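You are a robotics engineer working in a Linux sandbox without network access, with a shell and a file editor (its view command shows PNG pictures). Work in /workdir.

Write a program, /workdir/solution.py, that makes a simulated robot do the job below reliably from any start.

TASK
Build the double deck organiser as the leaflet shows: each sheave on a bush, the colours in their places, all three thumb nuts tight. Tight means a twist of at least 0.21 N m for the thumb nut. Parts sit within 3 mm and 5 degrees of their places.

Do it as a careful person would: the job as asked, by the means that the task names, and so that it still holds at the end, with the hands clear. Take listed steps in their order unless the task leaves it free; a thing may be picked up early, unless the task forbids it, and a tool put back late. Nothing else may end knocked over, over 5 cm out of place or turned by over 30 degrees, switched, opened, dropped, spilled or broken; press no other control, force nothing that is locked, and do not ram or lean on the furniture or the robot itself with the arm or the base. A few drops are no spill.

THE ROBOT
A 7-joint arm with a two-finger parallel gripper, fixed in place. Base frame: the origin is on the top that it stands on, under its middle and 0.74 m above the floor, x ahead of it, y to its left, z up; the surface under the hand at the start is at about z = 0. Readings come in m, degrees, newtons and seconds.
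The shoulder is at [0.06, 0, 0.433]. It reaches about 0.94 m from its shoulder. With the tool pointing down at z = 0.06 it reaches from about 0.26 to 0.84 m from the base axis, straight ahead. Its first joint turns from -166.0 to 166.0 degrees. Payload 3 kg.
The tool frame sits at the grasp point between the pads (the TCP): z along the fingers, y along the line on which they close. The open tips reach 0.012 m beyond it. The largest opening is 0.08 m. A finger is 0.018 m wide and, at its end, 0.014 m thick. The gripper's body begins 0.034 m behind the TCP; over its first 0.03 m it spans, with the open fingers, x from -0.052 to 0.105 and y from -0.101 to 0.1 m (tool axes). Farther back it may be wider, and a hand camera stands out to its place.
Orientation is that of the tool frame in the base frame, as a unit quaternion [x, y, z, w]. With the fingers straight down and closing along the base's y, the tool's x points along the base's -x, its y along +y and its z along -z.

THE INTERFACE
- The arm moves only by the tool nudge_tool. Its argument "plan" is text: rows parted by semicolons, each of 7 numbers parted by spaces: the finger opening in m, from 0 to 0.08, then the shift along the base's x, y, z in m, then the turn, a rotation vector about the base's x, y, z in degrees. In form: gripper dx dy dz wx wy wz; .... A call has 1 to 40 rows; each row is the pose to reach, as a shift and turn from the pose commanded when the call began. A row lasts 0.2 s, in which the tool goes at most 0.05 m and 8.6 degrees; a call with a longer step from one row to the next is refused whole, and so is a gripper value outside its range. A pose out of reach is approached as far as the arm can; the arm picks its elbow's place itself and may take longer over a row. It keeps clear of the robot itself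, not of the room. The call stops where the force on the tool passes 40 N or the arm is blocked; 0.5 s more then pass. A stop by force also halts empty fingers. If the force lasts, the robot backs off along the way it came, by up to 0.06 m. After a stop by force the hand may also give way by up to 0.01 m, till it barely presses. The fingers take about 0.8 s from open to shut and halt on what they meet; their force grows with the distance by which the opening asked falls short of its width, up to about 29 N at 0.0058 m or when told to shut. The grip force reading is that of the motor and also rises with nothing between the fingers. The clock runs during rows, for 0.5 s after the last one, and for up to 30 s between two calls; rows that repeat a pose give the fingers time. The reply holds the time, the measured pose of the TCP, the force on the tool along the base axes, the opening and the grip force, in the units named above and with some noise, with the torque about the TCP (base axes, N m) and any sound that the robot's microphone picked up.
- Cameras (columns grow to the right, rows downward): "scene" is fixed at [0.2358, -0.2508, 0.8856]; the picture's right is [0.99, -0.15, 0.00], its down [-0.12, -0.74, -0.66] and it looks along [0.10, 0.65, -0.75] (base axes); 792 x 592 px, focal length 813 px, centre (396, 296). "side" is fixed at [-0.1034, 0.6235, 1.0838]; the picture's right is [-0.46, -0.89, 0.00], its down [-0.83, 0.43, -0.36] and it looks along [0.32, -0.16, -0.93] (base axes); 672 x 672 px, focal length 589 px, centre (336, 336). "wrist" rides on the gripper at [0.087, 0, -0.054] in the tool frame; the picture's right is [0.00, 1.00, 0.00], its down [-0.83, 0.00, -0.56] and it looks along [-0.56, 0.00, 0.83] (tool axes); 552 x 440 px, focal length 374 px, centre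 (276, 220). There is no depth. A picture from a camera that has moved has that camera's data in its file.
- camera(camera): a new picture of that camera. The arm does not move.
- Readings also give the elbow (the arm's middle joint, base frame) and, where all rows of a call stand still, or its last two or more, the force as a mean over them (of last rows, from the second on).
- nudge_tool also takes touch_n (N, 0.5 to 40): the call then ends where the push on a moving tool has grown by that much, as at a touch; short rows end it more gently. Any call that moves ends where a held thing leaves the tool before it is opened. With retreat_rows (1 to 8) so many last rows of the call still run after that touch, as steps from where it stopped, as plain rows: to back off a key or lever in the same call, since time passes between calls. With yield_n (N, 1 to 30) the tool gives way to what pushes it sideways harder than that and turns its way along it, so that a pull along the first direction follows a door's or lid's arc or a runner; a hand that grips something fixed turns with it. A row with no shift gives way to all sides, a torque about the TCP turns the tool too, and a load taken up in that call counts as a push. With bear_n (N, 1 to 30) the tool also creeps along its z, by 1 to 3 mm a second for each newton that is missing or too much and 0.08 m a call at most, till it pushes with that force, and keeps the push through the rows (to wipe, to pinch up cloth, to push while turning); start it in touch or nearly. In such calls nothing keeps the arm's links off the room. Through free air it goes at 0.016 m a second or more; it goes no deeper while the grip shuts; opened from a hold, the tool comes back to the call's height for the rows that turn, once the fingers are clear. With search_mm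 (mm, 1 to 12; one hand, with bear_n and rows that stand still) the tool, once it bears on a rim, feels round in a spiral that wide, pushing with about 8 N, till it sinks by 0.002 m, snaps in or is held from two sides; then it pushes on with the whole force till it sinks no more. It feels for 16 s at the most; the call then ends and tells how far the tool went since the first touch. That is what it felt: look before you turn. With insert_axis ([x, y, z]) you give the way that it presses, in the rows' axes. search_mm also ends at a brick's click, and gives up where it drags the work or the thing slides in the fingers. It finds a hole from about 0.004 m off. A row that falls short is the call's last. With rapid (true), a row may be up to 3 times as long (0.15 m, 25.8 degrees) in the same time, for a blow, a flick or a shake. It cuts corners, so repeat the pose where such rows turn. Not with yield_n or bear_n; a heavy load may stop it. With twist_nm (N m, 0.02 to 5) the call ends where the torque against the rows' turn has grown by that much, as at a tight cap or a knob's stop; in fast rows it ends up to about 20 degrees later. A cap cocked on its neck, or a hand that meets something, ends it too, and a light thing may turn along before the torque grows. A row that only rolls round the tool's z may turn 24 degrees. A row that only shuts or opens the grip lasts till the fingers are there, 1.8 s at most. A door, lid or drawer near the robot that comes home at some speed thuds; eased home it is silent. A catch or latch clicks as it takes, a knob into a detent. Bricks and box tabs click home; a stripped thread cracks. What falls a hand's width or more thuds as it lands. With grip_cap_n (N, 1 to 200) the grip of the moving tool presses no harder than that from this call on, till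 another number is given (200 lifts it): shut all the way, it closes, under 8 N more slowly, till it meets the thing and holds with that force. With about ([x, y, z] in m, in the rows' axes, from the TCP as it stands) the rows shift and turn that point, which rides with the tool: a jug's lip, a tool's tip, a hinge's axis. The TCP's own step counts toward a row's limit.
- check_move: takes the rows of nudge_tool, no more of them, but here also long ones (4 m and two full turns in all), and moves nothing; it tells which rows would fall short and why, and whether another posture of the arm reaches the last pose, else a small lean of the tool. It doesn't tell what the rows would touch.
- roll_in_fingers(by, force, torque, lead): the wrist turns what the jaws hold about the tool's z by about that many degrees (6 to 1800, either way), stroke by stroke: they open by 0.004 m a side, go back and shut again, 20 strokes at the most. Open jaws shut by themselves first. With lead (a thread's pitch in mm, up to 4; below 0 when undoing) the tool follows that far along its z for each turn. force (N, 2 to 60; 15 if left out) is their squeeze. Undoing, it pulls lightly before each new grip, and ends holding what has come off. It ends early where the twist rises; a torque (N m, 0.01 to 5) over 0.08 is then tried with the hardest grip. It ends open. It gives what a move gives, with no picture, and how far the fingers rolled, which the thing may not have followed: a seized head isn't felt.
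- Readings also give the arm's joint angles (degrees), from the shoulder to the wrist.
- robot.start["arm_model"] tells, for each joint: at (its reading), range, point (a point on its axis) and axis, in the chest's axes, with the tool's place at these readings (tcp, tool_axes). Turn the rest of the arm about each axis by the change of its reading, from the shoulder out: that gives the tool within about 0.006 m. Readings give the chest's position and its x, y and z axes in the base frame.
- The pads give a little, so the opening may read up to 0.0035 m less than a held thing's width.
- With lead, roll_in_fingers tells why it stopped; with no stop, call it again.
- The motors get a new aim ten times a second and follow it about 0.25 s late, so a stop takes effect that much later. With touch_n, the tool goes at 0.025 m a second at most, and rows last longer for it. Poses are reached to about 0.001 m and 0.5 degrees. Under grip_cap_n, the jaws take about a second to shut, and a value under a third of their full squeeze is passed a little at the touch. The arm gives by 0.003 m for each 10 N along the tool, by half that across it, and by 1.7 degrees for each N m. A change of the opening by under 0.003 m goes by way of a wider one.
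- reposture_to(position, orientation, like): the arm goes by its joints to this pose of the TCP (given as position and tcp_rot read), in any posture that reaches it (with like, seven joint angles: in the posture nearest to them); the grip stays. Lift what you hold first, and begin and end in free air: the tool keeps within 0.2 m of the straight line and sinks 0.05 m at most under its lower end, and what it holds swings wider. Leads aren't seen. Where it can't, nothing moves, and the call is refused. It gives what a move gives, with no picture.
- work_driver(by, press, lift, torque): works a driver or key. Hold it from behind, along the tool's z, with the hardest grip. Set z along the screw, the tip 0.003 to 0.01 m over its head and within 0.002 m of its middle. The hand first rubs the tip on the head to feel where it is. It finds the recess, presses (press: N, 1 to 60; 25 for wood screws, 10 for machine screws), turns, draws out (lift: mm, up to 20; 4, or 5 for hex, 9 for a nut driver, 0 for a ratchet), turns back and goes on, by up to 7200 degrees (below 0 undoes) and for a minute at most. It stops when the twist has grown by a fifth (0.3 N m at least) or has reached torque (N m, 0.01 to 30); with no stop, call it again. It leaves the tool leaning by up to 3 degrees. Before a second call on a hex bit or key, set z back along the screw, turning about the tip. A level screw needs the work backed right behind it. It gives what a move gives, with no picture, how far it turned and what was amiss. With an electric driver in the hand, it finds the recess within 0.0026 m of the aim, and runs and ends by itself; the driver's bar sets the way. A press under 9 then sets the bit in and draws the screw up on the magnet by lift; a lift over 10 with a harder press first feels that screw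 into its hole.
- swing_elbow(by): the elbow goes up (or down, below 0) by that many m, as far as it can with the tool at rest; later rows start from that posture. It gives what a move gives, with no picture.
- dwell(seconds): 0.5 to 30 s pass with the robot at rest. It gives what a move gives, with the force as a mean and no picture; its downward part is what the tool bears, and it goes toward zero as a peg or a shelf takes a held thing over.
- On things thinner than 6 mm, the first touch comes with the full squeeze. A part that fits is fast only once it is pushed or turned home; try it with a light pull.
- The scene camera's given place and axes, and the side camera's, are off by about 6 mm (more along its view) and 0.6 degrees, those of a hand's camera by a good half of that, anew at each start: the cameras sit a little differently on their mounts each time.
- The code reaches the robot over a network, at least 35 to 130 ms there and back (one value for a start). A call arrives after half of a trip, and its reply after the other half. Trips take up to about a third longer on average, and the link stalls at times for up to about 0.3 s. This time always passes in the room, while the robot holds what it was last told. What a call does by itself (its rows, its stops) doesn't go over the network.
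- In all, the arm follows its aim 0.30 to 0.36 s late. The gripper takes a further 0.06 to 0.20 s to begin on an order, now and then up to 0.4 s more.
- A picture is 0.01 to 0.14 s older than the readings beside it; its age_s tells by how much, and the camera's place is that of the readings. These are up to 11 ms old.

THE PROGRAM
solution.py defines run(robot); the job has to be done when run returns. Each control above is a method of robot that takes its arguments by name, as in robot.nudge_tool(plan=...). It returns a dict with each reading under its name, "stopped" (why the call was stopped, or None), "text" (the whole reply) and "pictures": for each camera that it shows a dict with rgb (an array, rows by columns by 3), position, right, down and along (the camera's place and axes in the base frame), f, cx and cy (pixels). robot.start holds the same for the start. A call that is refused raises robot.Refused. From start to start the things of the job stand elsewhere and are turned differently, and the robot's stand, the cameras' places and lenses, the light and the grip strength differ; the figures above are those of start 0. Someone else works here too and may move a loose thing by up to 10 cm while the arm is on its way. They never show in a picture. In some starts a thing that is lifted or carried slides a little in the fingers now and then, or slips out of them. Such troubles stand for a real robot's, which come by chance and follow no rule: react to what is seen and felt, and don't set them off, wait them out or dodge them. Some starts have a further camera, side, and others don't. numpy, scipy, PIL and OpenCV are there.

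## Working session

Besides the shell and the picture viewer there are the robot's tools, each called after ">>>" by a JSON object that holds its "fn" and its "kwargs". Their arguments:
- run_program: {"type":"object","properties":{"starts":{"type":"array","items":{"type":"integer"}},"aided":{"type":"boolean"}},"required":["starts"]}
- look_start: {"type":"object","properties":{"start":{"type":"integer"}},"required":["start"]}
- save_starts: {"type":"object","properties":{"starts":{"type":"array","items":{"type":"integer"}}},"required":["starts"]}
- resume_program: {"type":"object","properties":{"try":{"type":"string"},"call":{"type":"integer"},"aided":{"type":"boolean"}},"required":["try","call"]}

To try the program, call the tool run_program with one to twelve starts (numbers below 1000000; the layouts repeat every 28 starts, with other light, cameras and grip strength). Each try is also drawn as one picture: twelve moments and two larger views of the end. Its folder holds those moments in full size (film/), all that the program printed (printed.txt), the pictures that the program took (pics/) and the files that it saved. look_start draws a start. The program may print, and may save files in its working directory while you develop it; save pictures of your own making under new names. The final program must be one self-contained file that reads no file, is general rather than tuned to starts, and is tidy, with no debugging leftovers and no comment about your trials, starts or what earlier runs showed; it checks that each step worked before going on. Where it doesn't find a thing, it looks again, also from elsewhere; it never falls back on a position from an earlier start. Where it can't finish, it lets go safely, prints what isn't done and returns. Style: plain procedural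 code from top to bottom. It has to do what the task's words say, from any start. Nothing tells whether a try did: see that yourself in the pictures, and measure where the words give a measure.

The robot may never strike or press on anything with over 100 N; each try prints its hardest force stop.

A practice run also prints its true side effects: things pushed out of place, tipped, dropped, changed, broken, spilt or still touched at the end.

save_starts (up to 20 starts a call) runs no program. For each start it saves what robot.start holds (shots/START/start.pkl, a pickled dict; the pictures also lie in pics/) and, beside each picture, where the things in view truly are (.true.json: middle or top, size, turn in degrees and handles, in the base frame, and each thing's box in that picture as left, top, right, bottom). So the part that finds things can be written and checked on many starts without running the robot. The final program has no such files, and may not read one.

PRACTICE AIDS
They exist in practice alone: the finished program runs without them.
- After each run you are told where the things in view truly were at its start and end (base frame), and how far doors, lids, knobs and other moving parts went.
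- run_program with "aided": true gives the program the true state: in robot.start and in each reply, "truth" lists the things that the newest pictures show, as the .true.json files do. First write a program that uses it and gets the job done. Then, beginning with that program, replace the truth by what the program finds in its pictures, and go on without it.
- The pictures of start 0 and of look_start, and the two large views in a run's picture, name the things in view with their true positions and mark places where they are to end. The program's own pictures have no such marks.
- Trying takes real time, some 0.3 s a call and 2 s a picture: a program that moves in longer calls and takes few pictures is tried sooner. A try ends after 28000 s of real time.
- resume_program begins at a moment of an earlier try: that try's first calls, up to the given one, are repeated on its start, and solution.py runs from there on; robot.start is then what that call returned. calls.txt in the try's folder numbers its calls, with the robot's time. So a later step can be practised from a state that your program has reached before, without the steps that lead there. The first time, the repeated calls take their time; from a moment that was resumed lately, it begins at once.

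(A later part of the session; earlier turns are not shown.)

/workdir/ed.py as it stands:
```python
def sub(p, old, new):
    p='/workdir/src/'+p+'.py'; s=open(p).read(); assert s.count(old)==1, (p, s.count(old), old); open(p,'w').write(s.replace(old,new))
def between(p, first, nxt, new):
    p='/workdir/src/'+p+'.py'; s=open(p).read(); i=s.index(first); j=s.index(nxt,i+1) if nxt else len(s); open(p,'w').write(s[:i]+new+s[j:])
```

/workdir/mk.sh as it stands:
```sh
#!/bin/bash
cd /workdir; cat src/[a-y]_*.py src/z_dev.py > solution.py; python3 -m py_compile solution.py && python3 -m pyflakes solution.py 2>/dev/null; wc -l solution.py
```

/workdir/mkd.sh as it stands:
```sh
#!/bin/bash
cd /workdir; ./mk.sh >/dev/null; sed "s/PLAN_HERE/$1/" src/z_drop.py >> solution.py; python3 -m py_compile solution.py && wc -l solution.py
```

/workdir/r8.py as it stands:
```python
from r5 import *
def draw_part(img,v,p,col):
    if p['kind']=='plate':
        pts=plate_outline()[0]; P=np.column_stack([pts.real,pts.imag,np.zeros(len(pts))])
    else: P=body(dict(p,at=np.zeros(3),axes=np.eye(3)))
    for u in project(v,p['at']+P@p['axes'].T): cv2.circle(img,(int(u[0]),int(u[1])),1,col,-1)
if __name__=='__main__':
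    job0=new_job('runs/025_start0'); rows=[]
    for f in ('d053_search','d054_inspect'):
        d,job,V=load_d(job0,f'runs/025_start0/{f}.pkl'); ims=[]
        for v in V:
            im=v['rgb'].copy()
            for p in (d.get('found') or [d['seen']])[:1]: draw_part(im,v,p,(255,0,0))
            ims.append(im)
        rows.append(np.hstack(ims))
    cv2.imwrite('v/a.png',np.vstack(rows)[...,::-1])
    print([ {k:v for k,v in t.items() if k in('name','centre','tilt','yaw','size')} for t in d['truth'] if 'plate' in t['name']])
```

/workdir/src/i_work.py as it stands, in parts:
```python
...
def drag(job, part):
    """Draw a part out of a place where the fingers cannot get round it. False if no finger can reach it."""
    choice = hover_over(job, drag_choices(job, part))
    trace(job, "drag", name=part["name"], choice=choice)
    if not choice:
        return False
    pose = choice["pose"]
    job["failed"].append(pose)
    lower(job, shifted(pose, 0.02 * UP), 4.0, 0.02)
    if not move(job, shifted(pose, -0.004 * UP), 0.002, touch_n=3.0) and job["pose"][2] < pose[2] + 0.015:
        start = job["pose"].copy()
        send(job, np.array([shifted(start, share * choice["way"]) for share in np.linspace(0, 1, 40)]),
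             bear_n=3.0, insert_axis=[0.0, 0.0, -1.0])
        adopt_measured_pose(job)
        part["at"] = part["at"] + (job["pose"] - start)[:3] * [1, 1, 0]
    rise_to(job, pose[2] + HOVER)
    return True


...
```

>>> {"fn": "run_program", "kwargs": {"starts": [0], "aided": true}}

```text
start 0: the program ran to its end; ended at 3 s after 1 calls; force stops 0; side effects: none; picture: runs/029_start0/film.png
truly, at the start (base frame, m): axle bush middle [0.061, 0.574, 0.008], turned 21.0 degrees; red sheave middle [0.236, 0.342, 0.007], turned -104.0 degrees; axle bush middle [0.335, 0.692, 0.008], turned -141.0 degrees; white sheave middle [0.529, 0.153, 0.007], turned 35.0 degrees; axle bush middle [0.436, 0.439, 0.008], turned 156.0 degrees; green sheave middle [0.065, 0.437, 0.007], turned 167.0 degrees; middle plate middle [0.19, 0.501, 0.017], turned -90.0 degrees; axle bush middle [0.39, 0.678, 0.008], turned 3.0 degrees; yellow sheave middle [0.226, 0.195, 0.007], turned -13.0 degrees; axle bush middle [0.205, 0.664, 0.008], turned 20.0 degrees; blue sheave middle [0.337, 0.225, 0.007], turned 124.0 degrees; axle bush middle [0.396, 0.627, 0.008], turned -69.0 degrees; black sheave middle [0.14, 0.304, 0.007], turned -123.0 degrees; cover plate middle [0.264, 0.5, 0.017], turned -90.0 degrees; thumb nut middle [0.284, 0.668, 0.008], turned 70.0 degrees; thumb nut middle [0.413, 0.251, 0.008], turned -103.0 degrees
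truly, at the end (base frame, m): axle bush middle [0.061, 0.574, 0.008], turned 21.0 degrees; red sheave middle [0.236, 0.342, 0.007], turned -104.0 degrees; axle bush middle [0.335, 0.692, 0.008], turned -141.0 degrees; white sheave middle [0.529, 0.153, 0.007], turned 35.0 degrees; axle bush middle [0.436, 0.439, 0.008], turned 156.0 degrees; green sheave middle [0.065, 0.437, 0.007], turned 167.0 degrees; middle plate middle [0.19, 0.501, 0.017], turned -90.0 degrees; axle bush middle [0.39, 0.678, 0.008], turned 3.0 degrees; yellow sheave middle [0.226, 0.195, 0.007], turned -13.0 degrees; axle bush middle [0.205, 0.664, 0.008], turned 20.0 degrees; blue sheave middle [0.337, 0.225, 0.007], turned 124.0 degrees; axle bush middle [0.396, 0.627, 0.008], turned -69.0 degrees; black sheave middle [0.14, 0.304, 0.007], turned -123.0 degrees; cover plate middle [0.264, 0.5, 0.017], turned -90.0 degrees; thumb nut middle [0.284, 0.668, 0.008], turned 70.0 degrees; thumb nut middle [0.413, 0.251, 0.008], turned -103.0 degrees
clock: 2.8
position: [-0.0109, 0.4531, 0.2974]
tcp_rot: [0.0, 1.0, 0.0, 0.0]
force: [0.6, 0.7, -0.3]
ft_torque: [-0.01, 0.01, 0.02]
opening: 0.0799
gripper_force: 0.0
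joint angles: [61.8, -3.6, 37.3, 144.2, 3.5, 38.7, 96.3]
elbow: [0.036, 0.0638, 0.7506]
joints allow a turn about the tool's z of: [20.0, -300.0]
chest position: [0.0, 0.0001, 0.4328]
chest axes: [[1.0, 0.0, 0.0], [0.0, 1.0, 0.0], [0.0, 0.0, 1.0]]
```

```bash
cd /workdir && python3 - <<'EOF'
from ed import *
sub("src/i_work.py", "bear_n=3.0, insert_axis=[0.0, 0.0, -1.0])", "bear_n=3.0, insert_axis=[0.0, 0.0, -1.0], touch_n=15.0)")
EOF
./mkd.sh '{"plate":0.6,"bush":0.15,"sheave":0.12,"nut":0.3}'
```

```text
2081 solution.py
Traceback (most recent call last):
  File "<stdin>", line 2, in <module>
  File "/workdir/ed.py", line 2, in sub
    p='/workdir/src/'+p+'.py'; s=open(p).read(); assert s.count(old)==1, (p, s.count(old), old); open(p,'w').write(s.replace(old,new))
                                 ~~~~^^^
FileNotFoundError: [Errno 2] No such file or directory: '/workdir/src/src/i_work.py.py'
```

>>> {"fn": "run_program", "kwargs": {"starts": [26,22,20,10,23,9], "aided": true}}

```text
start 26: the program ran to its end; ended at 1589 s after 859 calls; force stops 0; side effects: none; picture: runs/030_start26/film.png
truly, at the start (base frame, m): axle bush middle [0.189, -0.246, 0.008], turned 112.0 degrees; red sheave middle [0.253, -0.266, 0.007], turned -172.0 degrees; axle bush middle [0.578, -0.411, 0.008], turned 110.0 degrees; white sheave middle [0.128, -0.475, 0.007], turned 27.0 degrees; axle bush middle [0.605, -0.326, 0.008], turned -148.0 degrees; green sheave middle [0.197, -0.182, 0.007], turned 175.0 degrees; middle plate middle [0.408, -0.188, 0.017], turned -172.0 degrees; axle bush middle [0.694, -0.536, 0.008], turned -99.0 degrees; yellow sheave middle [0.272, -0.342, 0.007], turned -69.0 degrees; axle bush middle [0.484, -0.092, 0.008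], turned 120.0 degrees; blue sheave middle [0.218, -0.421, 0.007], turned 101.0 degrees; axle bush middle [0.654, -0.337, 0.008], turned -32.0 degrees; black sheave middle [0.242, -0.088, 0.007], turned -20.0 degrees; cover plate middle [0.419, -0.261, 0.017], turned -172.0 degrees; thumb nut middle [0.529, -0.12, 0.008], turned 169.0 degrees; thumb nut middle [0.626, -0.412, 0.008], turned -113.0 degrees
truly, at the end (base frame, m): axle bush middle [0.393, -0.04, 0.01], turned -161.0 degrees; red sheave middle [0.487, -0.375, 0.029], turned -152.0 degrees; axle bush middle [0.487, -0.375, 0.03], turned 16.0 degrees; white sheave middle [0.425, -0.375, 0.029], turned 34.0 degrees; axle bush middle [0.426, -0.375, 0.03], turned -60.0 degrees; green sheave middle [0.364, -0.375, 0.029], turned 30.0 degrees; middle plate middle [0.426, -0.375, 0.04], turned -180.0 degrees; axle bush middle [0.694, -0.536, 0.008], turned -99.0 degrees; yellow sheave middle [0.272, -0.342, 0.007], turned -69.0 degrees; axle bush middle [0.484, -0.092, 0.008], turned 120.0 degrees; blue sheave middle [0.218, -0.421, 0.007], turned 101.0 degrees; axle bush middle [0.364, -0.375, 0.03], turned -31.0 degrees; black sheave middle [0.242, -0.088, 0.007], turned -20.0 degrees; cover plate middle [0.419, -0.261, 0.017], turned -172.0 degrees; thumb nut middle [0.529, -0.12, 0.008], turned 169.0 degrees; thumb nut middle [0.626, -0.412, 0.008], turned -113.0 degrees
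the bush left the fingers
the bush left the fingers
the bush left the fingers
not done: bush, bush, bush, yellow sheave, blue sheave, black sheave, cover plate, nut, nut, nut

start 22: the program ran to its end; ended at 1347 s after 522 calls; force stops 0; side effects: none; picture: runs/030_start22/film.png
truly, at the start (base frame, m): axle bush middle [0.131, 0.282, 0.008], turned 108.0 degrees; red sheave middle [0.082, 0.419, 0.007], turned 98.0 degrees; axle bush middle [0.176, 0.677, 0.008], turned 177.0 degrees; white sheave middle [0.47, 0.133, 0.007], turned -54.0 degrees; axle bush middle [0.181, 0.623, 0.008], turned -174.0 degrees; green sheave middle [0.415, 0.246, 0.007], turned 168.0 degrees; middle plate middle [0.188, 0.425, 0.017], turned -90.0 degrees; axle bush middle [0.335, 0.59, 0.008], turned -120.0 degrees; yellow sheave middle [0.264, 0.27, 0.007], turned 95.0 degrees; axle bush middle [0.12, 0.627, 0.008], turned 122.0 degrees; blue sheave middle [0.356, 0.165, 0.007], turned -141.0 degrees; axle bush middle [0.321, 0.371, 0.008], turned 15.0 degrees; black sheave middle [0.185, 0.27, 0.007], turned -90.0 degrees; cover plate middle [0.262, 0.425, 0.017], turned -90.0 degrees; thumb nut middle [0.229, 0.556, 0.008], turned -117.0 degrees; thumb nut middle [0.255, 0.645, 0.008], turned 29.0 degrees
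truly, at the end (base frame, m): axle bush middle [0.375, 0.487, 0.05], turned 74.0 degrees; red sheave middle [0.376, 0.487, 0.029], turned -74.0 degrees; axle bush middle [0.375, 0.425, 0.05], turned 178.0 degrees; white sheave middle [0.374, 0.425, 0.029], turned -39.0 degrees; axle bush middle [0.375, 0.363, 0.03], turned -175.0 degrees; green sheave middle [0.375, 0.363, 0.029], turned -158.0 degrees; middle plate middle [0.375, 0.426, 0.04], turned -90.0 degrees; axle bush middle [0.375, 0.425, 0.03], turned -120.0 degrees; yellow sheave middle [0.374, 0.487, 0.05], turned 130.0 degrees; axle bush middle [0.375, 0.363, 0.05], turned 123.0 degrees; blue sheave middle [0.376, 0.426, 0.05], turned -122.0 degrees; axle bush middle [0.375, 0.487, 0.03], turned -75.0 degrees; black sheave middle [0.376, 0.363, 0.05], turned -90.0 degrees; cover plate middle [0.375, 0.425, 0.061], turned -90.0 degrees; thumb nut middle [0.375, 0.487, 0.071], turned -136.0 degrees; thumb nut middle [0.375, 0.363, 0.071], turned 6.0 degrees
the cover plate left the fingers
the organiser is built and its nuts are tight

start 20: the program ran to its end; ended at 1914 s after 819 calls; force stops 0; side effects: none; picture: runs/030_start20/film.png
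truly, at the start (base frame, m): axle bush middle [0.067, 0.603, 0.008], turned 58.0 degrees; red sheave middle [0.512, 0.159, 0.007], turned 91.0 degrees; axle bush middle [0.439, 0.475, 0.008], turned -65.0 degrees; white sheave middle [0.43, 0.159, 0.007], turned -102.0 degrees; axle bush middle [0.093, 0.446, 0.008], turned -35.0 degrees; green sheave middle [0.115, 0.304, 0.007], turned -125.0 degrees; middle plate middle [0.195, 0.444, 0.017], turned -95.0 degrees; axle bush middle [0.217, 0.597, 0.008], turned -172.0 degrees; yellow sheave middle [0.324, 0.154, 0.007], turned -124.0 degrees; axle bush middle [0.355, 0.68, 0.008], turned -117.0 degrees; blue sheave middle [0.381, 0.266, 0.007], turned 81.0 degrees; axle bush middle [0.329, 0.64, 0.008], turned -96.0 degrees; black sheave middle [0.226, 0.255, 0.007], turned 60.0 degrees; cover plate middle [0.268, 0.438, 0.017], turned -95.0 degrees; thumb nut middle [0.067, 0.545, 0.008], turned -126.0 degrees; thumb nut middle [0.381, 0.604, 0.008], turned -19.0 degrees
truly, at the end (base frame, m): axle bush middle [0.374, 0.363, 0.05], turned 122.0 degrees; red sheave middle [0.375, 0.487, 0.029], turned 136.0 degrees; axle bush middle [0.375, 0.487, 0.029], turned 21.0 degrees; white sheave middle [0.375, 0.425, 0.029], turned -11.0 degrees; axle bush middle [0.375, 0.425, 0.05], turned -36.0 degrees; green sheave middle [0.374, 0.363, 0.029], turned 104.0 degrees; middle plate middle [0.375, 0.425, 0.04], turned -90.0 degrees; axle bush middle [0.375, 0.363, 0.029], turned -172.0 degrees; yellow sheave middle [0.375, 0.488, 0.05], turned -23.0 degrees; axle bush middle [0.375, 0.488, 0.05], turned -118.0 degrees; blue sheave middle [0.375, 0.424, 0.05], turned 81.0 degrees; axle bush middle [0.375, 0.426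, 0.029], turned -96.0 degrees; black sheave middle [0.374, 0.364, 0.05], turned -75.0 degrees; cover plate middle [0.374, 0.425, 0.061], turned -90.0 degrees; thumb nut middle [0.375, 0.363, 0.071], turned -148.0 degrees; thumb nut middle [0.375, 0.425, 0.071], turned 103.0 degrees
the middle plate left the fingers
the middle plate left the fingers
the middle plate left the fingers
the bush left the fingers
the yellow sheave left the fingers
the nut left the fingers
the organiser is built and its nuts are tight

start 10: the program ran to its end; ended at 3001 s after 1291 calls; force stops 1, the hardest at 40 N; side effects: none; picture: runs/030_start10/film.png
truly, at the start (base frame, m): axle bush middle [0.071, 0.66, 0.008], turned -132.0 degrees; red sheave middle [0.191, 0.252, 0.007], turned 32.0 degrees; axle bush middle [0.214, 0.151, 0.008], turned 5.0 degrees; white sheave middle [0.306, 0.172, 0.007], turned 141.0 degrees; axle bush middle [0.392, 0.357, 0.008], turned -22.0 degrees; green sheave middle [0.109, 0.269, 0.007], turned -179.0 degrees; middle plate middle [0.138, 0.425, 0.017], turned -90.0 degrees; axle bush middle [0.389, 0.534, 0.008], turned -47.0 degrees; yellow sheave middle [0.047, 0.36, 0.007], turned -170.0 degrees; axle bush middle [0.27, 0.437, 0.008], turned 100.0 degrees; blue sheave middle [0.331, 0.252, 0.007], turned -11.0 degrees; axle bush middle [0.173, 0.652, 0.008], turned 28.0 degrees; black sheave middle [-0.008, 0.509, 0.007], turned 120.0 degrees; cover plate middle [0.212, 0.425, 0.017], turned -90.0 degrees; thumb nut middle [0.07, 0.489, 0.008], turned 162.0 degrees; thumb nut middle [0.321, 0.694, 0.008], turned 4.0 degrees
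truly, at the end (base frame, m): axle bush middle [0.325, 0.363, 0.05], turned -133.0 degrees; red sheave middle [0.324, 0.487, 0.029], turned 123.0 degrees; axle bush middle [0.324, 0.425, 0.05], turned -78.0 degrees; white sheave middle [0.325, 0.425, 0.029], turned 151.0 degrees; axle bush middle [0.325, 0.425, 0.029], turned 60.0 degrees; green sheave middle [0.325, 0.363, 0.029], turned 151.0 degrees; middle plate middle [0.324, 0.424, 0.04], turned -90.0 degrees; axle bush middle [0.325, 0.363, 0.029], turned 47.0 degrees; yellow sheave middle [0.324, 0.488, 0.05], turned 141.0 degrees; axle bush middle [0.324, 0.487, 0.029], turned 12.0 degrees; blue sheave middle [0.325, 0.425, 0.05], turned -11.0 degrees; axle bush middle [0.325, 0.488, 0.05], turned -71.0 degrees; black sheave middle [0.325, 0.362, 0.05], turned -14.0 degrees; cover plate middle [0.324, 0.425, 0.061], turned 90.0 degrees; thumb nut middle [0.325, 0.487, 0.071], turned -164.0 degrees; thumb nut middle [0.325, 0.363, 0.071], turned -39.0 degrees
the bush left the fingers
the bush left the fingers
the red sheave left the fingers
the green sheave left the fingers
the middle plate left the fingers
the bush left the fingers
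the yellow sheave left the fingers
the yellow sheave left the fingers
the cover plate left the fingers
the cover plate left the fingers
the nut left the fingers
the nut left the fingers
the organiser is built and its nuts are tight

start 23: the program ran to its end; ended at 2520 s after 1088 calls; force stops 0; side effects: none; picture: runs/030_start23/film.png
truly, at the start (base frame, m): axle bush middle [0.51, 0.275, 0.008], turned 66.0 degrees; red sheave middle [0.377, 0.003, 0.007], turned -150.0 degrees; axle bush middle [0.82, 0.096, 0.008], turned -143.0 degrees; white sheave middle [0.326, -0.079, 0.007], turned -20.0 degrees; axle bush middle [0.543, 0.248, 0.008], turned 29.0 degrees; green sheave middle [0.212, 0.033, 0.007], turned -108.0 degrees; middle plate middle [0.449, 0.155, 0.017], turned -132.0 degrees; axle bush middle [0.494, 0.376, 0.008], turned -74.0 degrees; yellow sheave middle [0.44, -0.119, 0.007], turned -120.0 degrees; axle bush middle [0.483, 0.324, 0.008], turned 84.0 degrees; blue sheave middle [0.344, 0.229, 0.007], turned 18.0 degrees; axle bush middle [0.416, 0.369, 0.008], turned -69.0 degrees; black sheave middle [0.298, 0.071, 0.007], turned -50.0 degrees; cover plate middle [0.504, 0.105, 0.017], turned -132.0 degrees; thumb nut middle [0.62, 0.355, 0.008], turned -7.0 degrees; thumb nut middle [0.63, 0.207, 0.008], turned 55.0 degrees
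truly, at the end (base frame, m): axle bush middle [0.565, 0.036, 0.03], turned 37.0 degrees; red sheave middle [0.61, 0.08, 0.029], turned -149.0 degrees; white sheave middle [0.566, 0.036, 0.029], turned -4.0 degrees; axle bush middle [0.609, 0.079, 0.03], turned 75.0 degrees; green sheave middle [0.522, -0.009, 0.029], turned -17.0 degrees; middle plate middle [0.565, 0.035, 0.04], turned -135.0 degrees; axle bush middle [0.565, 0.036, 0.051], turned -74.0 degrees; yellow sheave middle [0.609, 0.079, 0.05], turned -74.0 degrees; axle bush middle [0.609, 0.079, 0.051], turned 85.0 degrees; blue sheave middle [0.565, 0.036, 0.05], turned 19.0 degrees; axle bush middle [0.522, -0.008, 0.051], turned -69.0 degrees; black sheave middle [0.521, -0.008, 0.05], turned 171.0 degrees; cover plate middle [0.392, 0.013, 0.025], turned -60.0 degrees; thumb nut middle [0.62, 0.355, 0.008], turned -7.0 degrees; thumb nut middle [0.63, 0.207, 0.008], turned 55.0 degrees; thumb nut middle [0.748, 0.222, 0.008], turned -110.0 degrees
the bush left the fingers
the bush left the fingers
the green sheave left the fingers
the middle plate left the fingers
the bush left the fingers
the robot refused a call: dev time limit
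not done: cover plate, nut, nut, nut

start 9: the program ran to its end; ended at 2471 s after 1062 calls; force stops 1, the hardest at 40 N; side effects: none; picture: runs/030_start9/film.png
truly, at the start (base frame, m): axle bush middle [0.75, 0.078, 0.008], turned 75.0 degrees; red sheave middle [0.309, -0.075, 0.007], turned -115.0 degrees; axle bush middle [0.539, 0.167, 0.008], turned -24.0 degrees; white sheave middle [0.372, -0.325, 0.007], turned 26.0 degrees; axle bush middle [0.47, -0.144, 0.008], turned -90.0 degrees; green sheave middle [0.319, 0.136, 0.007], turned -54.0 degrees; middle plate middle [0.387, 0.091, 0.017], turned -130.0 degrees; axle bush middle [0.325, 0.223, 0.008], turned -10.0 degrees; yellow sheave middle [0.191, -0.069, 0.007], turned -133.0 degrees; axle bush middle [0.574, 0.126, 0.008], turned -61.0 degrees; blue sheave middle [0.37, -0.118, 0.007], turned 46.0 degrees; axle bush middle [0.595, 0.202, 0.008], turned 83.0 degrees; black sheave middle [0.26, 0.073, 0.007], turned -132.0 degrees; cover plate middle [0.444, 0.043, 0.017], turned -130.0 degrees; thumb nut middle [0.639, 0.138, 0.008], turned 101.0 degrees; thumb nut middle [0.61, 0.08, 0.008], turned 6.0 degrees
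truly, at the end (base frame, m): axle bush middle [0.495, -0.035, 0.05], turned 59.0 degrees; red sheave middle [0.54, 0.008, 0.029], turned -85.0 degrees; axle bush middle [0.451, -0.079, 0.029], turned -24.0 degrees; white sheave middle [0.495, -0.036, 0.029], turned 35.0 degrees; axle bush middle [0.539, 0.008, 0.029], turned 1.0 degrees; green sheave middle [0.451, -0.079, 0.029], turned 6.0 degrees; middle plate middle [0.495, -0.036, 0.04], turned -135.0 degrees; yellow sheave middle [0.539, 0.008, 0.05], turned -74.0 degrees; axle bush middle [0.495, -0.036, 0.029], turned -105.0 degrees; blue sheave middle [0.495, -0.035, 0.05], turned 46.0 degrees; axle bush middle [0.539, 0.008, 0.05], turned 26.0 degrees; black sheave middle [0.452, -0.08, 0.05], turned 72.0 degrees; cover plate middle [0.495, -0.035, 0.061], turned -135.0 degrees; thumb nut middle [0.495, -0.035, 0.071], turned 33.0 degrees; thumb nut middle [0.539, 0.008, 0.071], turned -168.0 degrees; thumb nut middle [0.451, -0.079, 0.071], turned -57.0 degrees
the bush left the fingers
the middle plate left the fingers
the bush left the fingers
the nut left the fingers
the nut left the fingers
the organiser is built and its nuts are tight
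```

```bash
cd /workdir && python3 - <<'EOF'
from ed import *
sub("i_work", "bear_n=3.0, insert_axis=[0.0, 0.0, -1.0])", "bear_n=3.0, insert_axis=[0.0, 0.0, -1.0], touch_n=15.0)")
EOF
cat sd.sh; for s in 10 9; do grep -n -B6 -A2 "40 N" runs/030_start$s/log.txt | cut -c1-260; echo; done
```

```text
#!/bin/bash
for d in "$@"; do echo "== $d"; grep "^#" $d/log.txt | grep -v " close \| inhand \| slide \| insert \| roll \| LOSS \| survey " | sed "s/np.float64//g; s/  */ /g; s/name=//; s/exp=([^)]*)//; s/choice=//; s/array//g; s/'//g; s/ plate//; s/cost: //; s/opening/o/; s/pose: //; s/\(place=[^)]*)\).*/\1/; s/width=[^ ]* //" | cut -c1-${W:-130}; done
147-#31 slide drop=1.0 score=0.5199999809265137
148-  217 nudge 4 {'touch_n': 6.0} t431/483 [0.3253, 0.353, 0.0997] F[-0.1, 0.8, -1.0] o0.019 j3 7 j7 -22 el 0.67  
149-  218 nudge 28 {'touch_n': 8.0} t434/486 [0.3256, 0.3519, 0.0926] F[0.2, 0.1, 0.2] o0.019 j3 6 j7 -22 el 0.67 stopped in row 9: TOUCH 
150-#32 insert name=bush under=0.0769 force=[0.2, 0.1, 0.2] off=[ 0.9 -0.3 47.1]
151-  219 nudge 24 {'touch_n': 8.0} t436/488 [0.3255, 0.3523, 0.0923] F[0.4, 0.7, 0.9] o0.019 j3 6 j7 -22 el 0.67 stopped in row 5: TOUCH 
152-#33 insert name=bush under=0.0766 force=[0.4, 0.7, 0.9] off=[-0.1  0.4 46.8]
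153:  220 nudge 3 {'bear_n': 8.0, 'search_mm': 5.0} t450/503 [0.3245, 0.3547, 0.0438] F[0.5, -1.2, 1.9] o0.019 j3 2 j7 -20 el 0.63 stopped in row 3: the force on the tool passed its limit at 40 N (the readings are from after the stop); the commanded pose is no
154:#34 catch n=1 stopped=stopped in row 3: the force on the tool passed its limit at 40 N (the readings are from after the stop); the commanded pose is now the measured one under=0.0281
155-  221 nudge 1  t451/504 [0.3244, 0.3547, 0.0438] F[0.3, -0.3, 0.0] o0.0278 j3 2 j7 -20 el 0.63  
156-  222 nudge 2  t452/505 [0.3257, 0.3547, 0.0667] F[-0.4, 0.1, 0.3] o0.0278 j3 4 j7 -21 el 0.65  

677-  819 nudge 40 {'twist_nm': 0.44999999999999996} t1835/1896 [0.4948, -0.0358, 0.0784] F[0.6, 1.0, -0.1] o0.0265 j3 2 j7 -41 el 0.66 stopped in row 21: the torque grew by the amount asked; the commanded pose is now the measured one 
678-#159 twist before=-0.09 turned=-14.3 stopped=stopped in row 21: the torque grew by the amount asked; the commanded pose is now the measured one after=-0.02
679-  820 nudge 1  t1836/1899 [0.4948, -0.0358, 0.0784] F[0.1, -0.1, 0.2] o0.0357 j3 2 j7 -41 el 0.66  
680-  821 nudge 3  t1838/1900 [0.4949, -0.0358, 0.1104] F[0.4, -1.0, -0.5] o0.0357 j3 5 j7 -42 el 0.69  
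681-  822 nudge 2  t1839/1903 [0.4939, -0.0352, 0.1104] F[0.5, 0.8, 0.2] o0.0138 j3 4 j7 -41 el 0.69  
682-  823 nudge 1  t1840/1904 [0.4939, -0.0351, 0.1104] F[0.4, -1.1, -0.3] o0.0138 j3 4 j7 -41 el 0.69  
683:  824 nudge 11 {'touch_n': 6.0} t1842/1906 [0.4953, -0.0343, 0.0913] F[-0.3, 1.4, 1.1] o0.0137 j3 3 j7 -40 el 0.67 stopped in row 11: the force on the tool passed its limit at 40 N (the readings are from after the stop); the commanded pose is now the measu
684-#160 feel name=nut excess=0.3 force=[-0.3, 1.4, 1.1] touched=True
685-  825 nudge 3  t1844/1908 [0.4964, -0.0347, 0.1203] F[0.5, -0.1, 0.4] o0.0138 j3 5 j7 -41 el 0.69  
```

```bash
cd /workdir && W=170 ./sd.sh runs/030_start26 | tail -70
```

```text
#12 grip bush cost=1.3 o=0.032 square=True pose=[ 0.3709 -0.086 0.015 137.3858 -0. 0. ]
#16 feel bush excess=0.4 force=[-0.6, -1.1, 0.8] touched=True
#18 grip bush cost=1.3 o=0.032 square=True pose=[ 0.6045 -0.325 0.015 0. -0. 0. ]
#19 inspect bush n=3  seen=-
#20 search bush place=[ 0.604 -0.325 0.008] (0.5836,-0.2313,0.0075 t0 s0.79 err[ 0 1 -1] T0)
#21 inspect bush n=3  seen=(0.5839,-0.2314,0.0075 t0 s0.95 err[ 0 1 -1] T0)
#22 grip bush cost=1.3 o=0.032 square=True pose=[ 0.5839 -0.2314 0.015 -89.1019 -0. 0. ]
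#26 feel bush excess=0.3 force=[0.4, -0.4, 0.9] touched=True
#28 grip bush cost=1.3 o=0.032 square=True pose=[ 0.6537 -0.3361 0.015 0. -0. 0. ]
#32 feel bush excess=0.4 force=[0.1, 0.0, -0.2] touched=True
#34 grip red sheave cost=1.3 o=0.062 square=True pose=[ 0.2526 -0.2652 0.015 -20. -0. 0. ]
#38 feel red sheave excess=0.3 force=[0.2, -0.4, 0.7] touched=True
#40 grip white sheave cost=2.0 o=0.062 square=True pose=[ 0.1278 -0.4747 0.015 -15. -0. 0. ]
#44 feel white sheave excess=0.1 force=[0.5, -1.0, 1.4] touched=True
#46 grip green sheave cost=2.0 o=0.062 square=True pose=[ 0.1964 -0.1822 0.015 85. -0. 0. ]
#47 inspect green sheave n=3  seen=(0.1967,-0.1813,0.0070 t0 s0.88 err[0 1 0] T0)
#48 grip green sheave cost=2.8 o=0.062 square=True pose=[ 0.1967 -0.1813 0.015 145.506 -0. 0. ]
#52 feel green sheave excess=0.5 force=[1.0, -1.1, 1.8] touched=True
#54 grip middle cost=2.5 o=0.046 square=True pose=[ 0.408 -0.1874 0.0255 8.1 0. 0. ]
#58 feel middle excess=0.2 force=[0.6, -0.5, 1.0] touched=True
#60 grip bush cost=1.3 o=0.032 square=True pose=[ 0.189 -0.2467 0.015 -145. -0. 0. ]
#63 search bush place=[ 0.189 -0.247 0.008] 
#64 search bush place=[ 0.189 -0.247 0.008] (0.1973,-0.2614,0.0100 t90 s0.61 err[-3 0 0] T90)
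#65 inspect bush n=3  seen=(0.1998,-0.2605,0.0100 t90 s0.78 err[0 0 0] T90)
#66 grip bush cost=10.7 o=0.032 square=False pose=[ 0.2021 -0.264 0.0182 -56.8305 0. 43. ]
#67 setdown {(4.14), ([ 0.368, -0.081, 0.019, -60. , 0. , -25. ])} lean=-47
#68 inspect bush n=2  seen=(0.3716,-0.0828,0.0100 t90 s0.61 err[1 2 2] T0)
#69 grip bush cost=8.5 o=0.032 square=False pose=[ 0.3708 -0.0845 0.0173 63.9964 0. -18. ]
#70 setdown {(5.537), ([ 0.581, -0.213, 0.017, 70. , 0. , 50. ])} lean=72
#72 search bush place=[ 0.581 -0.214 0.008] 
#73 search bush place=[ 0.581 -0.214 0.008] (0.7363,-0.3746,0.0068 t40 s0.50 err[ 2 1 -3] T90)
#74 inspect bush n=3  seen=(0.7338,-0.3761,0.0100 t90 s0.55 err[0 0 0] T90)
#75 drag bush {(-5.037), ([ 0.732, -0.324, 0.04 , 0. , 6. , -44. ]), o: (0.08), way: ([-0.044, 0.018, 0. ])}
#76 inspect bush n=3  seen=-
#77 search bush place=[ 0.69 -0.357 0.008] 
#78 search bush place=[ 0.69 -0.357 0.008] (0.7288,-0.3741,0.0100 t90 s0.50 err[0 1 0] T90)
#79 inspect bush n=3  seen=(0.7281,-0.3753,0.0100 t90 s0.52 err[-1 0 0] T90)
#80 drag bush {(-12.05), ([ 0.728, -0.375, 0.035, -5. , 0. , -38. ]), o: (0.0), way: ([-0.044, 0.018, 0. ])}
#81 inspect bush n=3  seen=-
#82 search bush place=[ 0.684 -0.358 0.008] 
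#83 search bush place=[ 0.684 -0.358 0.008] (0.7211,-0.3664,0.0100 t90 s0.57 err[-1 0 0] T90)
#84 inspect bush n=3  seen=(0.7208,-0.3664,0.0100 t90 s0.60 err[-1 0 0] T90)
#85 grip bush cost=25.0 o=0.08 square=False pose=[ 0.702 -0.3896 0.0176 149.8529 -0. 50. ]
#86 inspect bush n=3  seen=(0.7179,-0.3642,0.0122 t75 s0.54 err[-4 2 2] T90)
#87 drag bush {(-13.131), ([ 0.719, -0.364, 0.037, -5. , 0. , -32. ]), o: (0.0), way: ([-0.044, 0.018, 0. ])}
#88 inspect bush n=3  seen=-
#89 search bush place=[ 0.674 -0.346 0.008] 
#90 search bush place=[ 0.674 -0.346 0.008] (0.7170,-0.3630,0.0100 t90 s0.55 err[-1 0 0] T90)
#91 inspect bush n=3  seen=(0.7166,-0.3635,0.0100 t90 s0.62 err[-1 -1 0] T90)
#92 grip bush cost=24.8 o=0.08 square=False pose=[ 0.6985 -0.3872 0.0179 150.4081 0. 43. ]
#93 inspect bush n=3  seen=(0.7167,-0.3637,0.0100 t90 s0.62 err[-1 -1 0] T90)
#94 grip bush cost=25.2 o=0.05 square=False pose=[ 0.702 -0.3724 0.0177 150.8446 -0. 50. ]
#95 inspect bush n=3  seen=(0.7165,-0.3634,0.0100 t90 s0.62 err[-1 0 0] T90)
#96 grip bush cost=26.4 o=0.08 square=False pose=[ 0.6929 -0.383 0.0176 145.8417 0. 50. ]
#97 inspect bush n=3  seen=(0.7165,-0.3634,0.0100 t90 s0.60 err[-2 0 0] T90)
#98 drag bush {(-12.542), ([ 0.718, -0.363, 0.035, 10. , 0. , -32. ]), o: (0.0), way: ([-0.044, 0.018, 0. ])}
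#99 inspect bush n=3  seen=-
#100 search bush place=[ 0.674 -0.345 0.008] 
#101 search bush place=[ 0.674 -0.345 0.008] (0.7098,-0.3558,0.0100 t90 s0.59 err[0 0 0] T90)
#102 inspect bush n=3  seen=(0.7098,-0.3559,0.0100 t90 s0.62 err[0 0 0] T90)
#103 grip bush cost=22.7 o=0.027 square=False pose=[ 0.7058 -0.3537 0.0178 151.7973 0. 50. ]
#104 inspect bush n=3  seen=(0.7091,-0.3556,0.0100 t90 s0.63 err[-1 0 0] T90)
#105 grip bush cost=23.7 o=0.05 square=False pose=[ 0.6985 -0.3666 0.018 151.8289 -0. 43. ]
#106 inspect bush n=3  seen=(0.7076,-0.3530,0.0083 t63 s0.58 err[-2 3 -2] T90)
#107 grip bush cost=19.3 o=0.053 square=False pose=[ 0.6969 -0.3624 0.0168 150.3068 -0. 50. ]
#108 inspect bush n=3  seen=(0.7098,-0.3558,0.0100 t90 s0.62 err[0 0 0] T90)
#109 drag bush {(-13.285), ([ 0.711, -0.356, 0.035, -15. , 0. , -32. ]), o: (0.0), way: ([-0.044, 0.018, 0. ])}
#110 inspect bush n=3  seen=(0.6959,-0.3451,0.0075 t0 s0.44 err[ 0 2 -3] T90)
#111 grip bush cost=4.4 o=0.032 square=False pose=[ 0.6947 -0.3452 0.0166 3.9253 0. -12. ]
#112 setdown {(-0.151), ([ 0.369, -0.086, 0.017, -0. , 0. , -12. ])} lean=-12
```

```bash
cd /workdir && W=170 ./sd.sh runs/030_start23 | tail -62; tail -5 runs/030_start23/log.txt | cut -c1-200
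```

```text
#122 grip black sheave cost=1.3 o=0.062 square=True pose=[ 0.2872 0.0691 0.015 180.8341 -0. 0. ]
#126 feel black sheave excess=0.5 force=[0.0, -0.3, 0.6] touched=True
#127 search cover place=[0.566 0.035 0.088] (0.4277,0.0254,0.0170 t0 s0.75 err[ 0 -1 0] T0)
#128 inspect cover n=3  seen=(0.4279,0.0257,0.0172 t2 s0.79 err[0 0 0] T0)
#129 grip cover cost=2.7 o=0.052 square=True pose=[ 0.4189 0.0177 0.0256 42.1385 -1.4929 -0.1681]
#132 DROP at=[ 0.558 0.027 0.097 45.028 0.018 -0.256] t=1270.0
#133 setdown {(-1.013), ([ 0.397, 0.004, 0.014, 120. , 0. , 0. ])} lean=0
#134 inspect cover n=3  seen=-
#135 search cover place=[0.392 0.014 0.008] 
#136 search cover place=[0.392 0.014 0.008] 
#137 search cover place=[0.392 0.014 0.008] 
#138 search cover place=[0.392 0.014 0.008] 
#139 search cover place=[ 0.533 -0.128 0.008] 
#140 search cover place=[ 0.533 -0.128 0.008] 
#141 search cover place=[0.25 0.155 0.008] 
#142 search cover place=[0.25 0.155 0.008] 
#143 search cover place=[ 0.25 -0.128 0.008] (0.3967,0.0168,0.0170 t0 s0.49 err[ 5 4 -8] T90)
#144 inspect cover n=3  seen=-
#145 search cover place=[ 0.25 -0.128 0.008] (0.3948,0.0142,0.0243 t85 s0.82 err[ 3 1 -1] T90)
#146 inspect cover n=3  seen=-
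#147 inspect cover n=3  seen=-
#148 search cover place=[0.533 0.155 0.008] 
#149 search cover place=[0.533 0.155 0.008] 
#150 search cover place=[0.674 0.014 0.008] 
#151 search cover place=[0.674 0.014 0.008] 
#152 search cover place=[ 0.392 -0.269 0.008] 
#153 search cover place=[ 0.392 -0.269 0.008] 
#154 search cover place=[0.392 0.296 0.008] 
#155 search cover place=[0.392 0.296 0.008] 
#156 search cover place=[0.674 0.296 0.008] 
#157 search cover place=[0.674 0.296 0.008] 
#158 search cover place=[0.109 0.296 0.008] 
#159 search cover place=[0.109 0.296 0.008] 
#160 search cover place=[ 0.25 -0.411 0.008] 
#161 search cover place=[ 0.25 -0.411 0.008] 
#162 search cover place=[0.816 0.155 0.008] 
#163 search cover place=[0.816 0.155 0.008] 
#164 search cover place=[0.533 0.438 0.008] 
#165 search cover place=[0.533 0.438 0.008] 
#166 search cover place=[0.566 0.035 0.088] 
#167 search cover place=[0.566 0.035 0.088] 
#168 search cover place=[0.566 0.035 0.088] 
#169 search cover place=[0.566 0.035 0.088] (0.5360,0.0681,0.0353 t90 s0.55 err[144 55 10] T90)
#170 inspect cover n=3  seen=-
#171 search cover place=[ 0.424 -0.106 0.008] 
#172 search cover place=[ 0.424 -0.106 0.008] 
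#173 search cover place=[0.707 0.177 0.008] 
#174 search cover place=[0.707 0.177 0.008] 
#175 search cover place=[0.424 0.177 0.008] 
#176 search cover place=[0.424 0.177 0.008] 
#177 search cover place=[0.848 0.035 0.008] 
#178 search cover place=[0.848 0.035 0.008] 
#179 search cover place=[0.283 0.035 0.008] 
#180 search cover place=[0.283 0.035 0.008] 
#181 search cover place=[0.566 0.318 0.008] 
#182 search cover place=[0.566 0.318 0.008] 
#183 search cover place=[ 0.283 -0.248 0.008] 
#184 search cover place=[ 0.283 -0.248 0.008] 
#185 search cover place=[0.283 0.318 0.008] 
#186 search cover place=[0.283 0.318 0.008] 
#187 search cover place=[0.424 0.459 0.008] 
#188 search cover place=[0.424 0.459 0.008] 
  1081 nudge 8  t2513/4165 [0.4679, 0.4591, 0.2454] F[1.0, 0.0, -0.6] o0.08 j3 -7 j7 -114 el 0.69  
  1084 nudge 13  t2517/4168 [0.4898, 0.3454, 0.2668] F[-0.5, 0.4, 0.6] o0.08 j3 -10 j7 -84 el 0.72  
  1087 nudge 12  t2520/4171 [0.3586, 0.3457, 0.2667] F[0.1, -1.2, 0.1] o0.08 j3 -9 j7 -11 el 0.75  
#187 search name=cover plate place=[0.424 0.459 0.008] 
#188 search name=cover plate place=[0.424 0.459 0.008] 
```

```bash
cd /workdir && sed -n '/^#60 /,/^#73 /p' runs/030_start26/log.txt | cut -c1-190 | grep -v "check" | awk 'NR<14 || /^#/ || /touch_n|bear/' | head -50
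```

```text
#60 grip name=bush cost=1.3 width=0.02 opening=0.032 square=True pose=[   0.189    -0.2467    0.015  -145.       -0.        0.    ]
  341 nudge 5 {'touch_n': 6.0} t582/655 [0.1901, -0.2456, 0.0349] F[0.5, -0.2, -0.4] o0.0315 j3 22 j7 50 el 0.62  
  342 nudge 6 {'touch_n': 4.0} t584/657 [0.1887, -0.2478, 0.0155] F[-0.4, 0.5, -0.9] o0.0315 j3 21 j7 49 el 0.59  
  343 nudge 1  t585/658 [0.1887, -0.2477, 0.0155] F[0.4, -1.0, 0.4] o0.0188 j3 21 j7 49 el 0.59  
#61 inhand shift=[-1.56  0.15  0.01] score=0.6700000166893005
  345 nudge 7  t588/661 [0.1894, -0.2469, 0.099] F[-0.4, 0.1, -0.4] o0.0 j3 22 j7 50 el 0.69 stopped in row 7: the held thing left the tool; the commanded pose is now the measured one 
#62 LOSS name=bush pose=[   0.189   -0.247    0.099 -145.196   -0.069   -0.219]
  346 nudge 2  t589/662 [0.1894, -0.2464, 0.1196] F[0.4, -0.3, 0.5] o0.0 j3 18 j7 49 el 0.71  
  347 nudge 1  t591/663 [0.1894, -0.2464, 0.1196] F[0.5, 0.2, -0.1] o0.0799 j3 18 j7 49 el 0.71  
  349 nudge 7  t593/664 [0.171, -0.2638, 0.2304] F[-0.5, 0.1, -0.2] o0.0799 j3 20 j7 26 el 0.76  
  370 nudge 17  t600/693 [0.1118, -0.3056, 0.2785] F[-0.7, -0.1, 0.2] o0.0799 j3 19 j7 -26 el 0.76  
  371 nudge 17  t604/695 [0.0397, -0.3332, 0.3262] F[-0.2, 0.6, 0.3] o0.0799 j3 -10 j7 -118 el 0.75  
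  374 nudge 9  t607/698 [0.1554, -0.3748, 0.2671] F[-0.2, 0.5, -0.2] o0.0799 j3 -10 j7 -148 el 0.76  
#63 search name=bush place=[ 0.189 -0.247  0.008] 
#64 search name=bush place=[ 0.189 -0.247  0.008] (0.1973,-0.2614,0.0100 t90 s0.61 err[-3  0  0] T90)
#65 inspect name=bush n=3 exp=(0.1973,-0.2614,0.0100 t90 s0.61 err[-3  0  0] T90) seen=(0.1998,-0.2605,0.0100 t90 s0.78 err[0 0 0] T90)
#66 grip name=bush cost=10.7 width=0.02 opening=0.032 square=False pose=[  0.2021  -0.264    0.0182 -56.8305   0.      43.    ]
  389 nudge 5 {'touch_n': 6.0} t650/748 [0.2021, -0.2629, 0.0378] F[0.0, 0.2, 0.3] o0.032 j3 -45 j7 -38 el 0.54  
  390 nudge 6 {'touch_n': 4.0} t652/749 [0.2016, -0.2642, 0.0183] F[0.2, -1.3, -0.4] o0.032 j3 -42 j7 -38 el 0.53  
#67 setdown choice={'cost': np.float64(4.14), 'pose': array([  0.368,  -0.081,   0.019, -60.   ,   0.   , -25.   ])} lean=-47
  396 nudge 4 {'touch_n': 6.0} t664/764 [0.368, -0.0811, 0.0351] F[-0.2, 0.2, 0.5] o0.0188 j3 -37 j7 -49 el 0.53  
  397 nudge 9 {'touch_n': 3.0} t666/767 [0.368, -0.0812, 0.0176] F[0.2, -0.3, 0.3] o0.0188 j3 -36 j7 -48 el 0.51  
#68 inspect name=bush n=2 exp=(0.3711,-0.0865,0.0106 t22 s0.78 err[ 0 -1  3] T0) seen=(0.3716,-0.0828,0.0100 t90 s0.61 err[1 2 2] T0)
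#69 grip name=bush cost=8.5 width=0.02 opening=0.032 square=False pose=[  0.3708  -0.0845   0.0173  63.9964   0.     -18.    ]
  482 nudge 5 {'touch_n': 6.0} t704/853 [0.3707, -0.0842, 0.0358] F[-0.8, 0.6, -0.3] o0.0318 j3 6 j7 -183 el 0.64  
  483 nudge 6 {'touch_n': 4.0} t706/854 [0.3708, -0.085, 0.0169] F[0.6, 0.0, 0.5] o0.0318 j3 6 j7 -188 el 0.62  
#70 setdown choice={'cost': np.float64(5.537), 'pose': array([ 0.581, -0.213,  0.017, 70.   ,  0.   , 50.   ])} lean=72
  489 nudge 4 {'touch_n': 6.0} t717/866 [0.5806, -0.2138, 0.0647] F[0.8, 0.3, -0.4] o0.0 j3 -52 j7 -74 el 0.46 stopped in row 2: the held thing left the tool; the commanded pose is now the m
#71 LOSS name=bush pose=[ 0.581 -0.214  0.065 69.882 -0.027 49.959]
#72 search name=bush place=[ 0.581 -0.214  0.008] 
#73 search name=bush place=[ 0.581 -0.214  0.008] (0.7363,-0.3746,0.0068 t40 s0.50 err[ 2  1 -3] T90)
```

```bash
cd /workdir && cat r5.py | head -60; cat r19.py | head -40; sed -n '/^#67 /,/^#68 /p' runs/030_start26/log.txt | cut -c1-200 | awk '{k=$2" "$6" "$7" "$8" "$9; c[$2]++; if (c[$2]<8) print}'
```

```text
from conv import *
import sys
def new_job(run):
    S = pickle.load(open(run + '/d001_survey.pkl', 'rb')); base = S['base']; room = S['room']; room['grid'] = level_grid(base, .66, CELL, 0)
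    room.setdefault('round rack', room['rack'].copy())
    V=S['views'][0] + S['views'][1]
    return {"room": room, "base": base, "parts": S['parts'], "tint": table_tint(V, base), "held": None, "failed": [], "searches": 0, "out of reach": [], "built": [on_base(base, block((-x, -y, 0), (x, y, z), 0.05)) for x, y, z in (WOOD, BED)], "pose": np.r_[base[:2], 0.2, bearing(base), 0, 0], "reading": {"opening": 0.08}}
def load_d(job,f):
    d=pickle.load(open(f,'rb')); job=dict(job)
    if 'parts' in d: job['parts']=d['parts']; job['built']=d['built']
    return d,job,[cview(v,job['tint']) for v in (d['views'][0] if 'views' in d else [d['view']])]
def crops(V,at,size=90,zoom=2):
    out=[]
    for v in V:
        u=project(v,at); out.append(cv2.resize(cv2.getRectSubPix(v['rgb'],(2*size,2*size),tuple(map(float,u))),None,fx=zoom,fy=zoom))
    return np.hstack(out)
def tl(p): return round(float(np.degrees(np.arccos(p['axes'][2,2].clip(-1,1)))))
if __name__=='__main__':
    job0=new_job('runs/021_start4'); rows=[]
    for n in (53,69,71):
        d,job,V=load_d(job0,f'runs/021_start4/d{n:03d}_inspect.pkl'); part=d['part']
        rows.append(crops(V,part['at'],70))
        spots = part["at"] + np.mgrid[-3:4, -3:4, -3:4].reshape(3, -1).T * 0.004
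        W=[without_hidden(job["room"], solid_heights(job), without_long_edges(v, part["kind"], part["at"]), part["at"][2]) for v in V]
        F=find_poses(W, part["name"], spots, 12000, 0, 3.0)
        print(n,[np.round(v['eye'],2) for v in V],[(np.round(p['at'],3).tolist(),tl(p),round(p['score'],2),has_its_colour(W,p),tone_of(W,p)) for p in (F[0],F[5],F[13])])
    cv2.imwrite('v/a.png',np.vstack(rows)[...,::-1])
from r8 import *
for run,ns in (('runs/027_start17',(100,102)),('runs/027_start22',(45,47,79)),('runs/027_start24',(102,103,104,121,127))):
    job0=new_job(run)
    for n in ns:
        fs=glob.glob(f'{run}/d{n:03d}_search.pkl')
        if not fs: continue
        d,job,V=load_d(job0,fs[0]); t0=time.time()
        F=find_fallen(job,V,d['name'],d['place'])
        print(run[-7:],n,d['place'],[(np.round(p['at'],3).tolist(),tl(p),round(p['score'],2)) for p in F[:3]],round(time.time()-t0))
        t=true_of(d['truth'],d['name'],d['place']); p=new_part(d['name'],np.array(t['centre']),np.eye(3),0)
        W=[without_false_edges(job,v,'sheave',d['place']) for v in V]
        print('   true',p['at'],pose_scores(V,'sheave',p['at'][None],np.eye(3)[None]),pose_scores(W,'sheave',p['at'][None],np.eye(3)[None]),pose_scores(V,'sheave',p['at'][None],np.eye(3)[None],False),has_its_colour(V,p),tone_of(V,p))
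#67 setdown choice={'cost': np.float64(4.14), 'pose': array([  0.368,  -0.081,   0.019, -60.   ,   0.   , -25.   ])} lean=-47
  396 nudge 4 {'touch_n': 6.0} t664/764 [0.368, -0.0811, 0.0351] F[-0.2, 0.2, 0.5] o0.0188 j3 -37 j7 -49 el 0.53  
  397 nudge 9 {'touch_n': 3.0} t666/767 [0.368, -0.0812, 0.0176] F[0.2, -0.3, 0.3] o0.0188 j3 -36 j7 -48 el 0.51  
  398 nudge 1  t668/768 [0.368, -0.0812, 0.0176] F[0.0, 0.1, 0.6] o0.028 j3 -36 j7 -48 el 0.51  
  399 nudge 7  t670/769 [0.3688, -0.0816, 0.1003] F[-0.8, 0.1, 0.3] o0.028 j3 -43 j7 -50 el 0.60  
  401 nudge 11  t673/771 [0.3814, -0.0511, 0.1279] F[0.2, -1.0, 0.0] o0.028 j3 24 j7 -44 el 0.67  
  404 nudge 6  t676/774 [0.3622, -0.12, 0.0911] F[0.1, 1.4, 0.3] o0.028 j3 52 j7 -84 el 0.55  
  406 check  row 1, 2, 4 (row 1: joint 5, 6 at its end (1 is at the shoulder); short by 0.006 m and 22.0 degrees; another posture of the arm reaches the last pose)
  407 check  row 1, 2, 3, 4, 5, 6, 7 (row 1: joint 5, 6 at its end (1 is at the shoulder); short by 0.088 m and 0.0 degrees; another posture of the arm reaches the last pose)
  408 check  row 1, 2, 3, 4, 5, 6 (row 1: joint 5, 6 at its end (1 is at the shoulder); short by 0.04 m and 0.0 degrees; another posture of the arm reaches the last pose)
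  409 check  row 2, 3, 4, 5 (row 2: joint 5, 6 at its end (1 is at the shoulder); short by 0.004 m and 30.0 degrees; another posture of the arm reaches the last pose)
  410 check  row 2, 3, 4, 5, 6, 7, 8 (row 2: joint 5, 6 at its end (1 is at the shoulder); short by 0.097 m and 1.0 degrees; another posture of the arm reaches the last pose)
  411 check  row 2, 3, 4, 5 (row 2: joint 5, 6 at its end (1 is at the shoulder); short by 0.002 m and 42.0 degrees; another posture of the arm reaches the last pose)
  412 check  row 1, 2, 3, 5 (row 1: joint 5, 6 at its end (1 is at the shoulder); short by 0.006 m and 23.0 degrees; another posture of the arm reaches the last pose)
#68 inspect name=bush n=2 exp=(0.3711,-0.0865,0.0106 t22 s0.78 err[ 0 -1  3] T0) seen=(0.3716,-0.0828,0.0100 t90 s0.61 err[1 2 2] T0)
```

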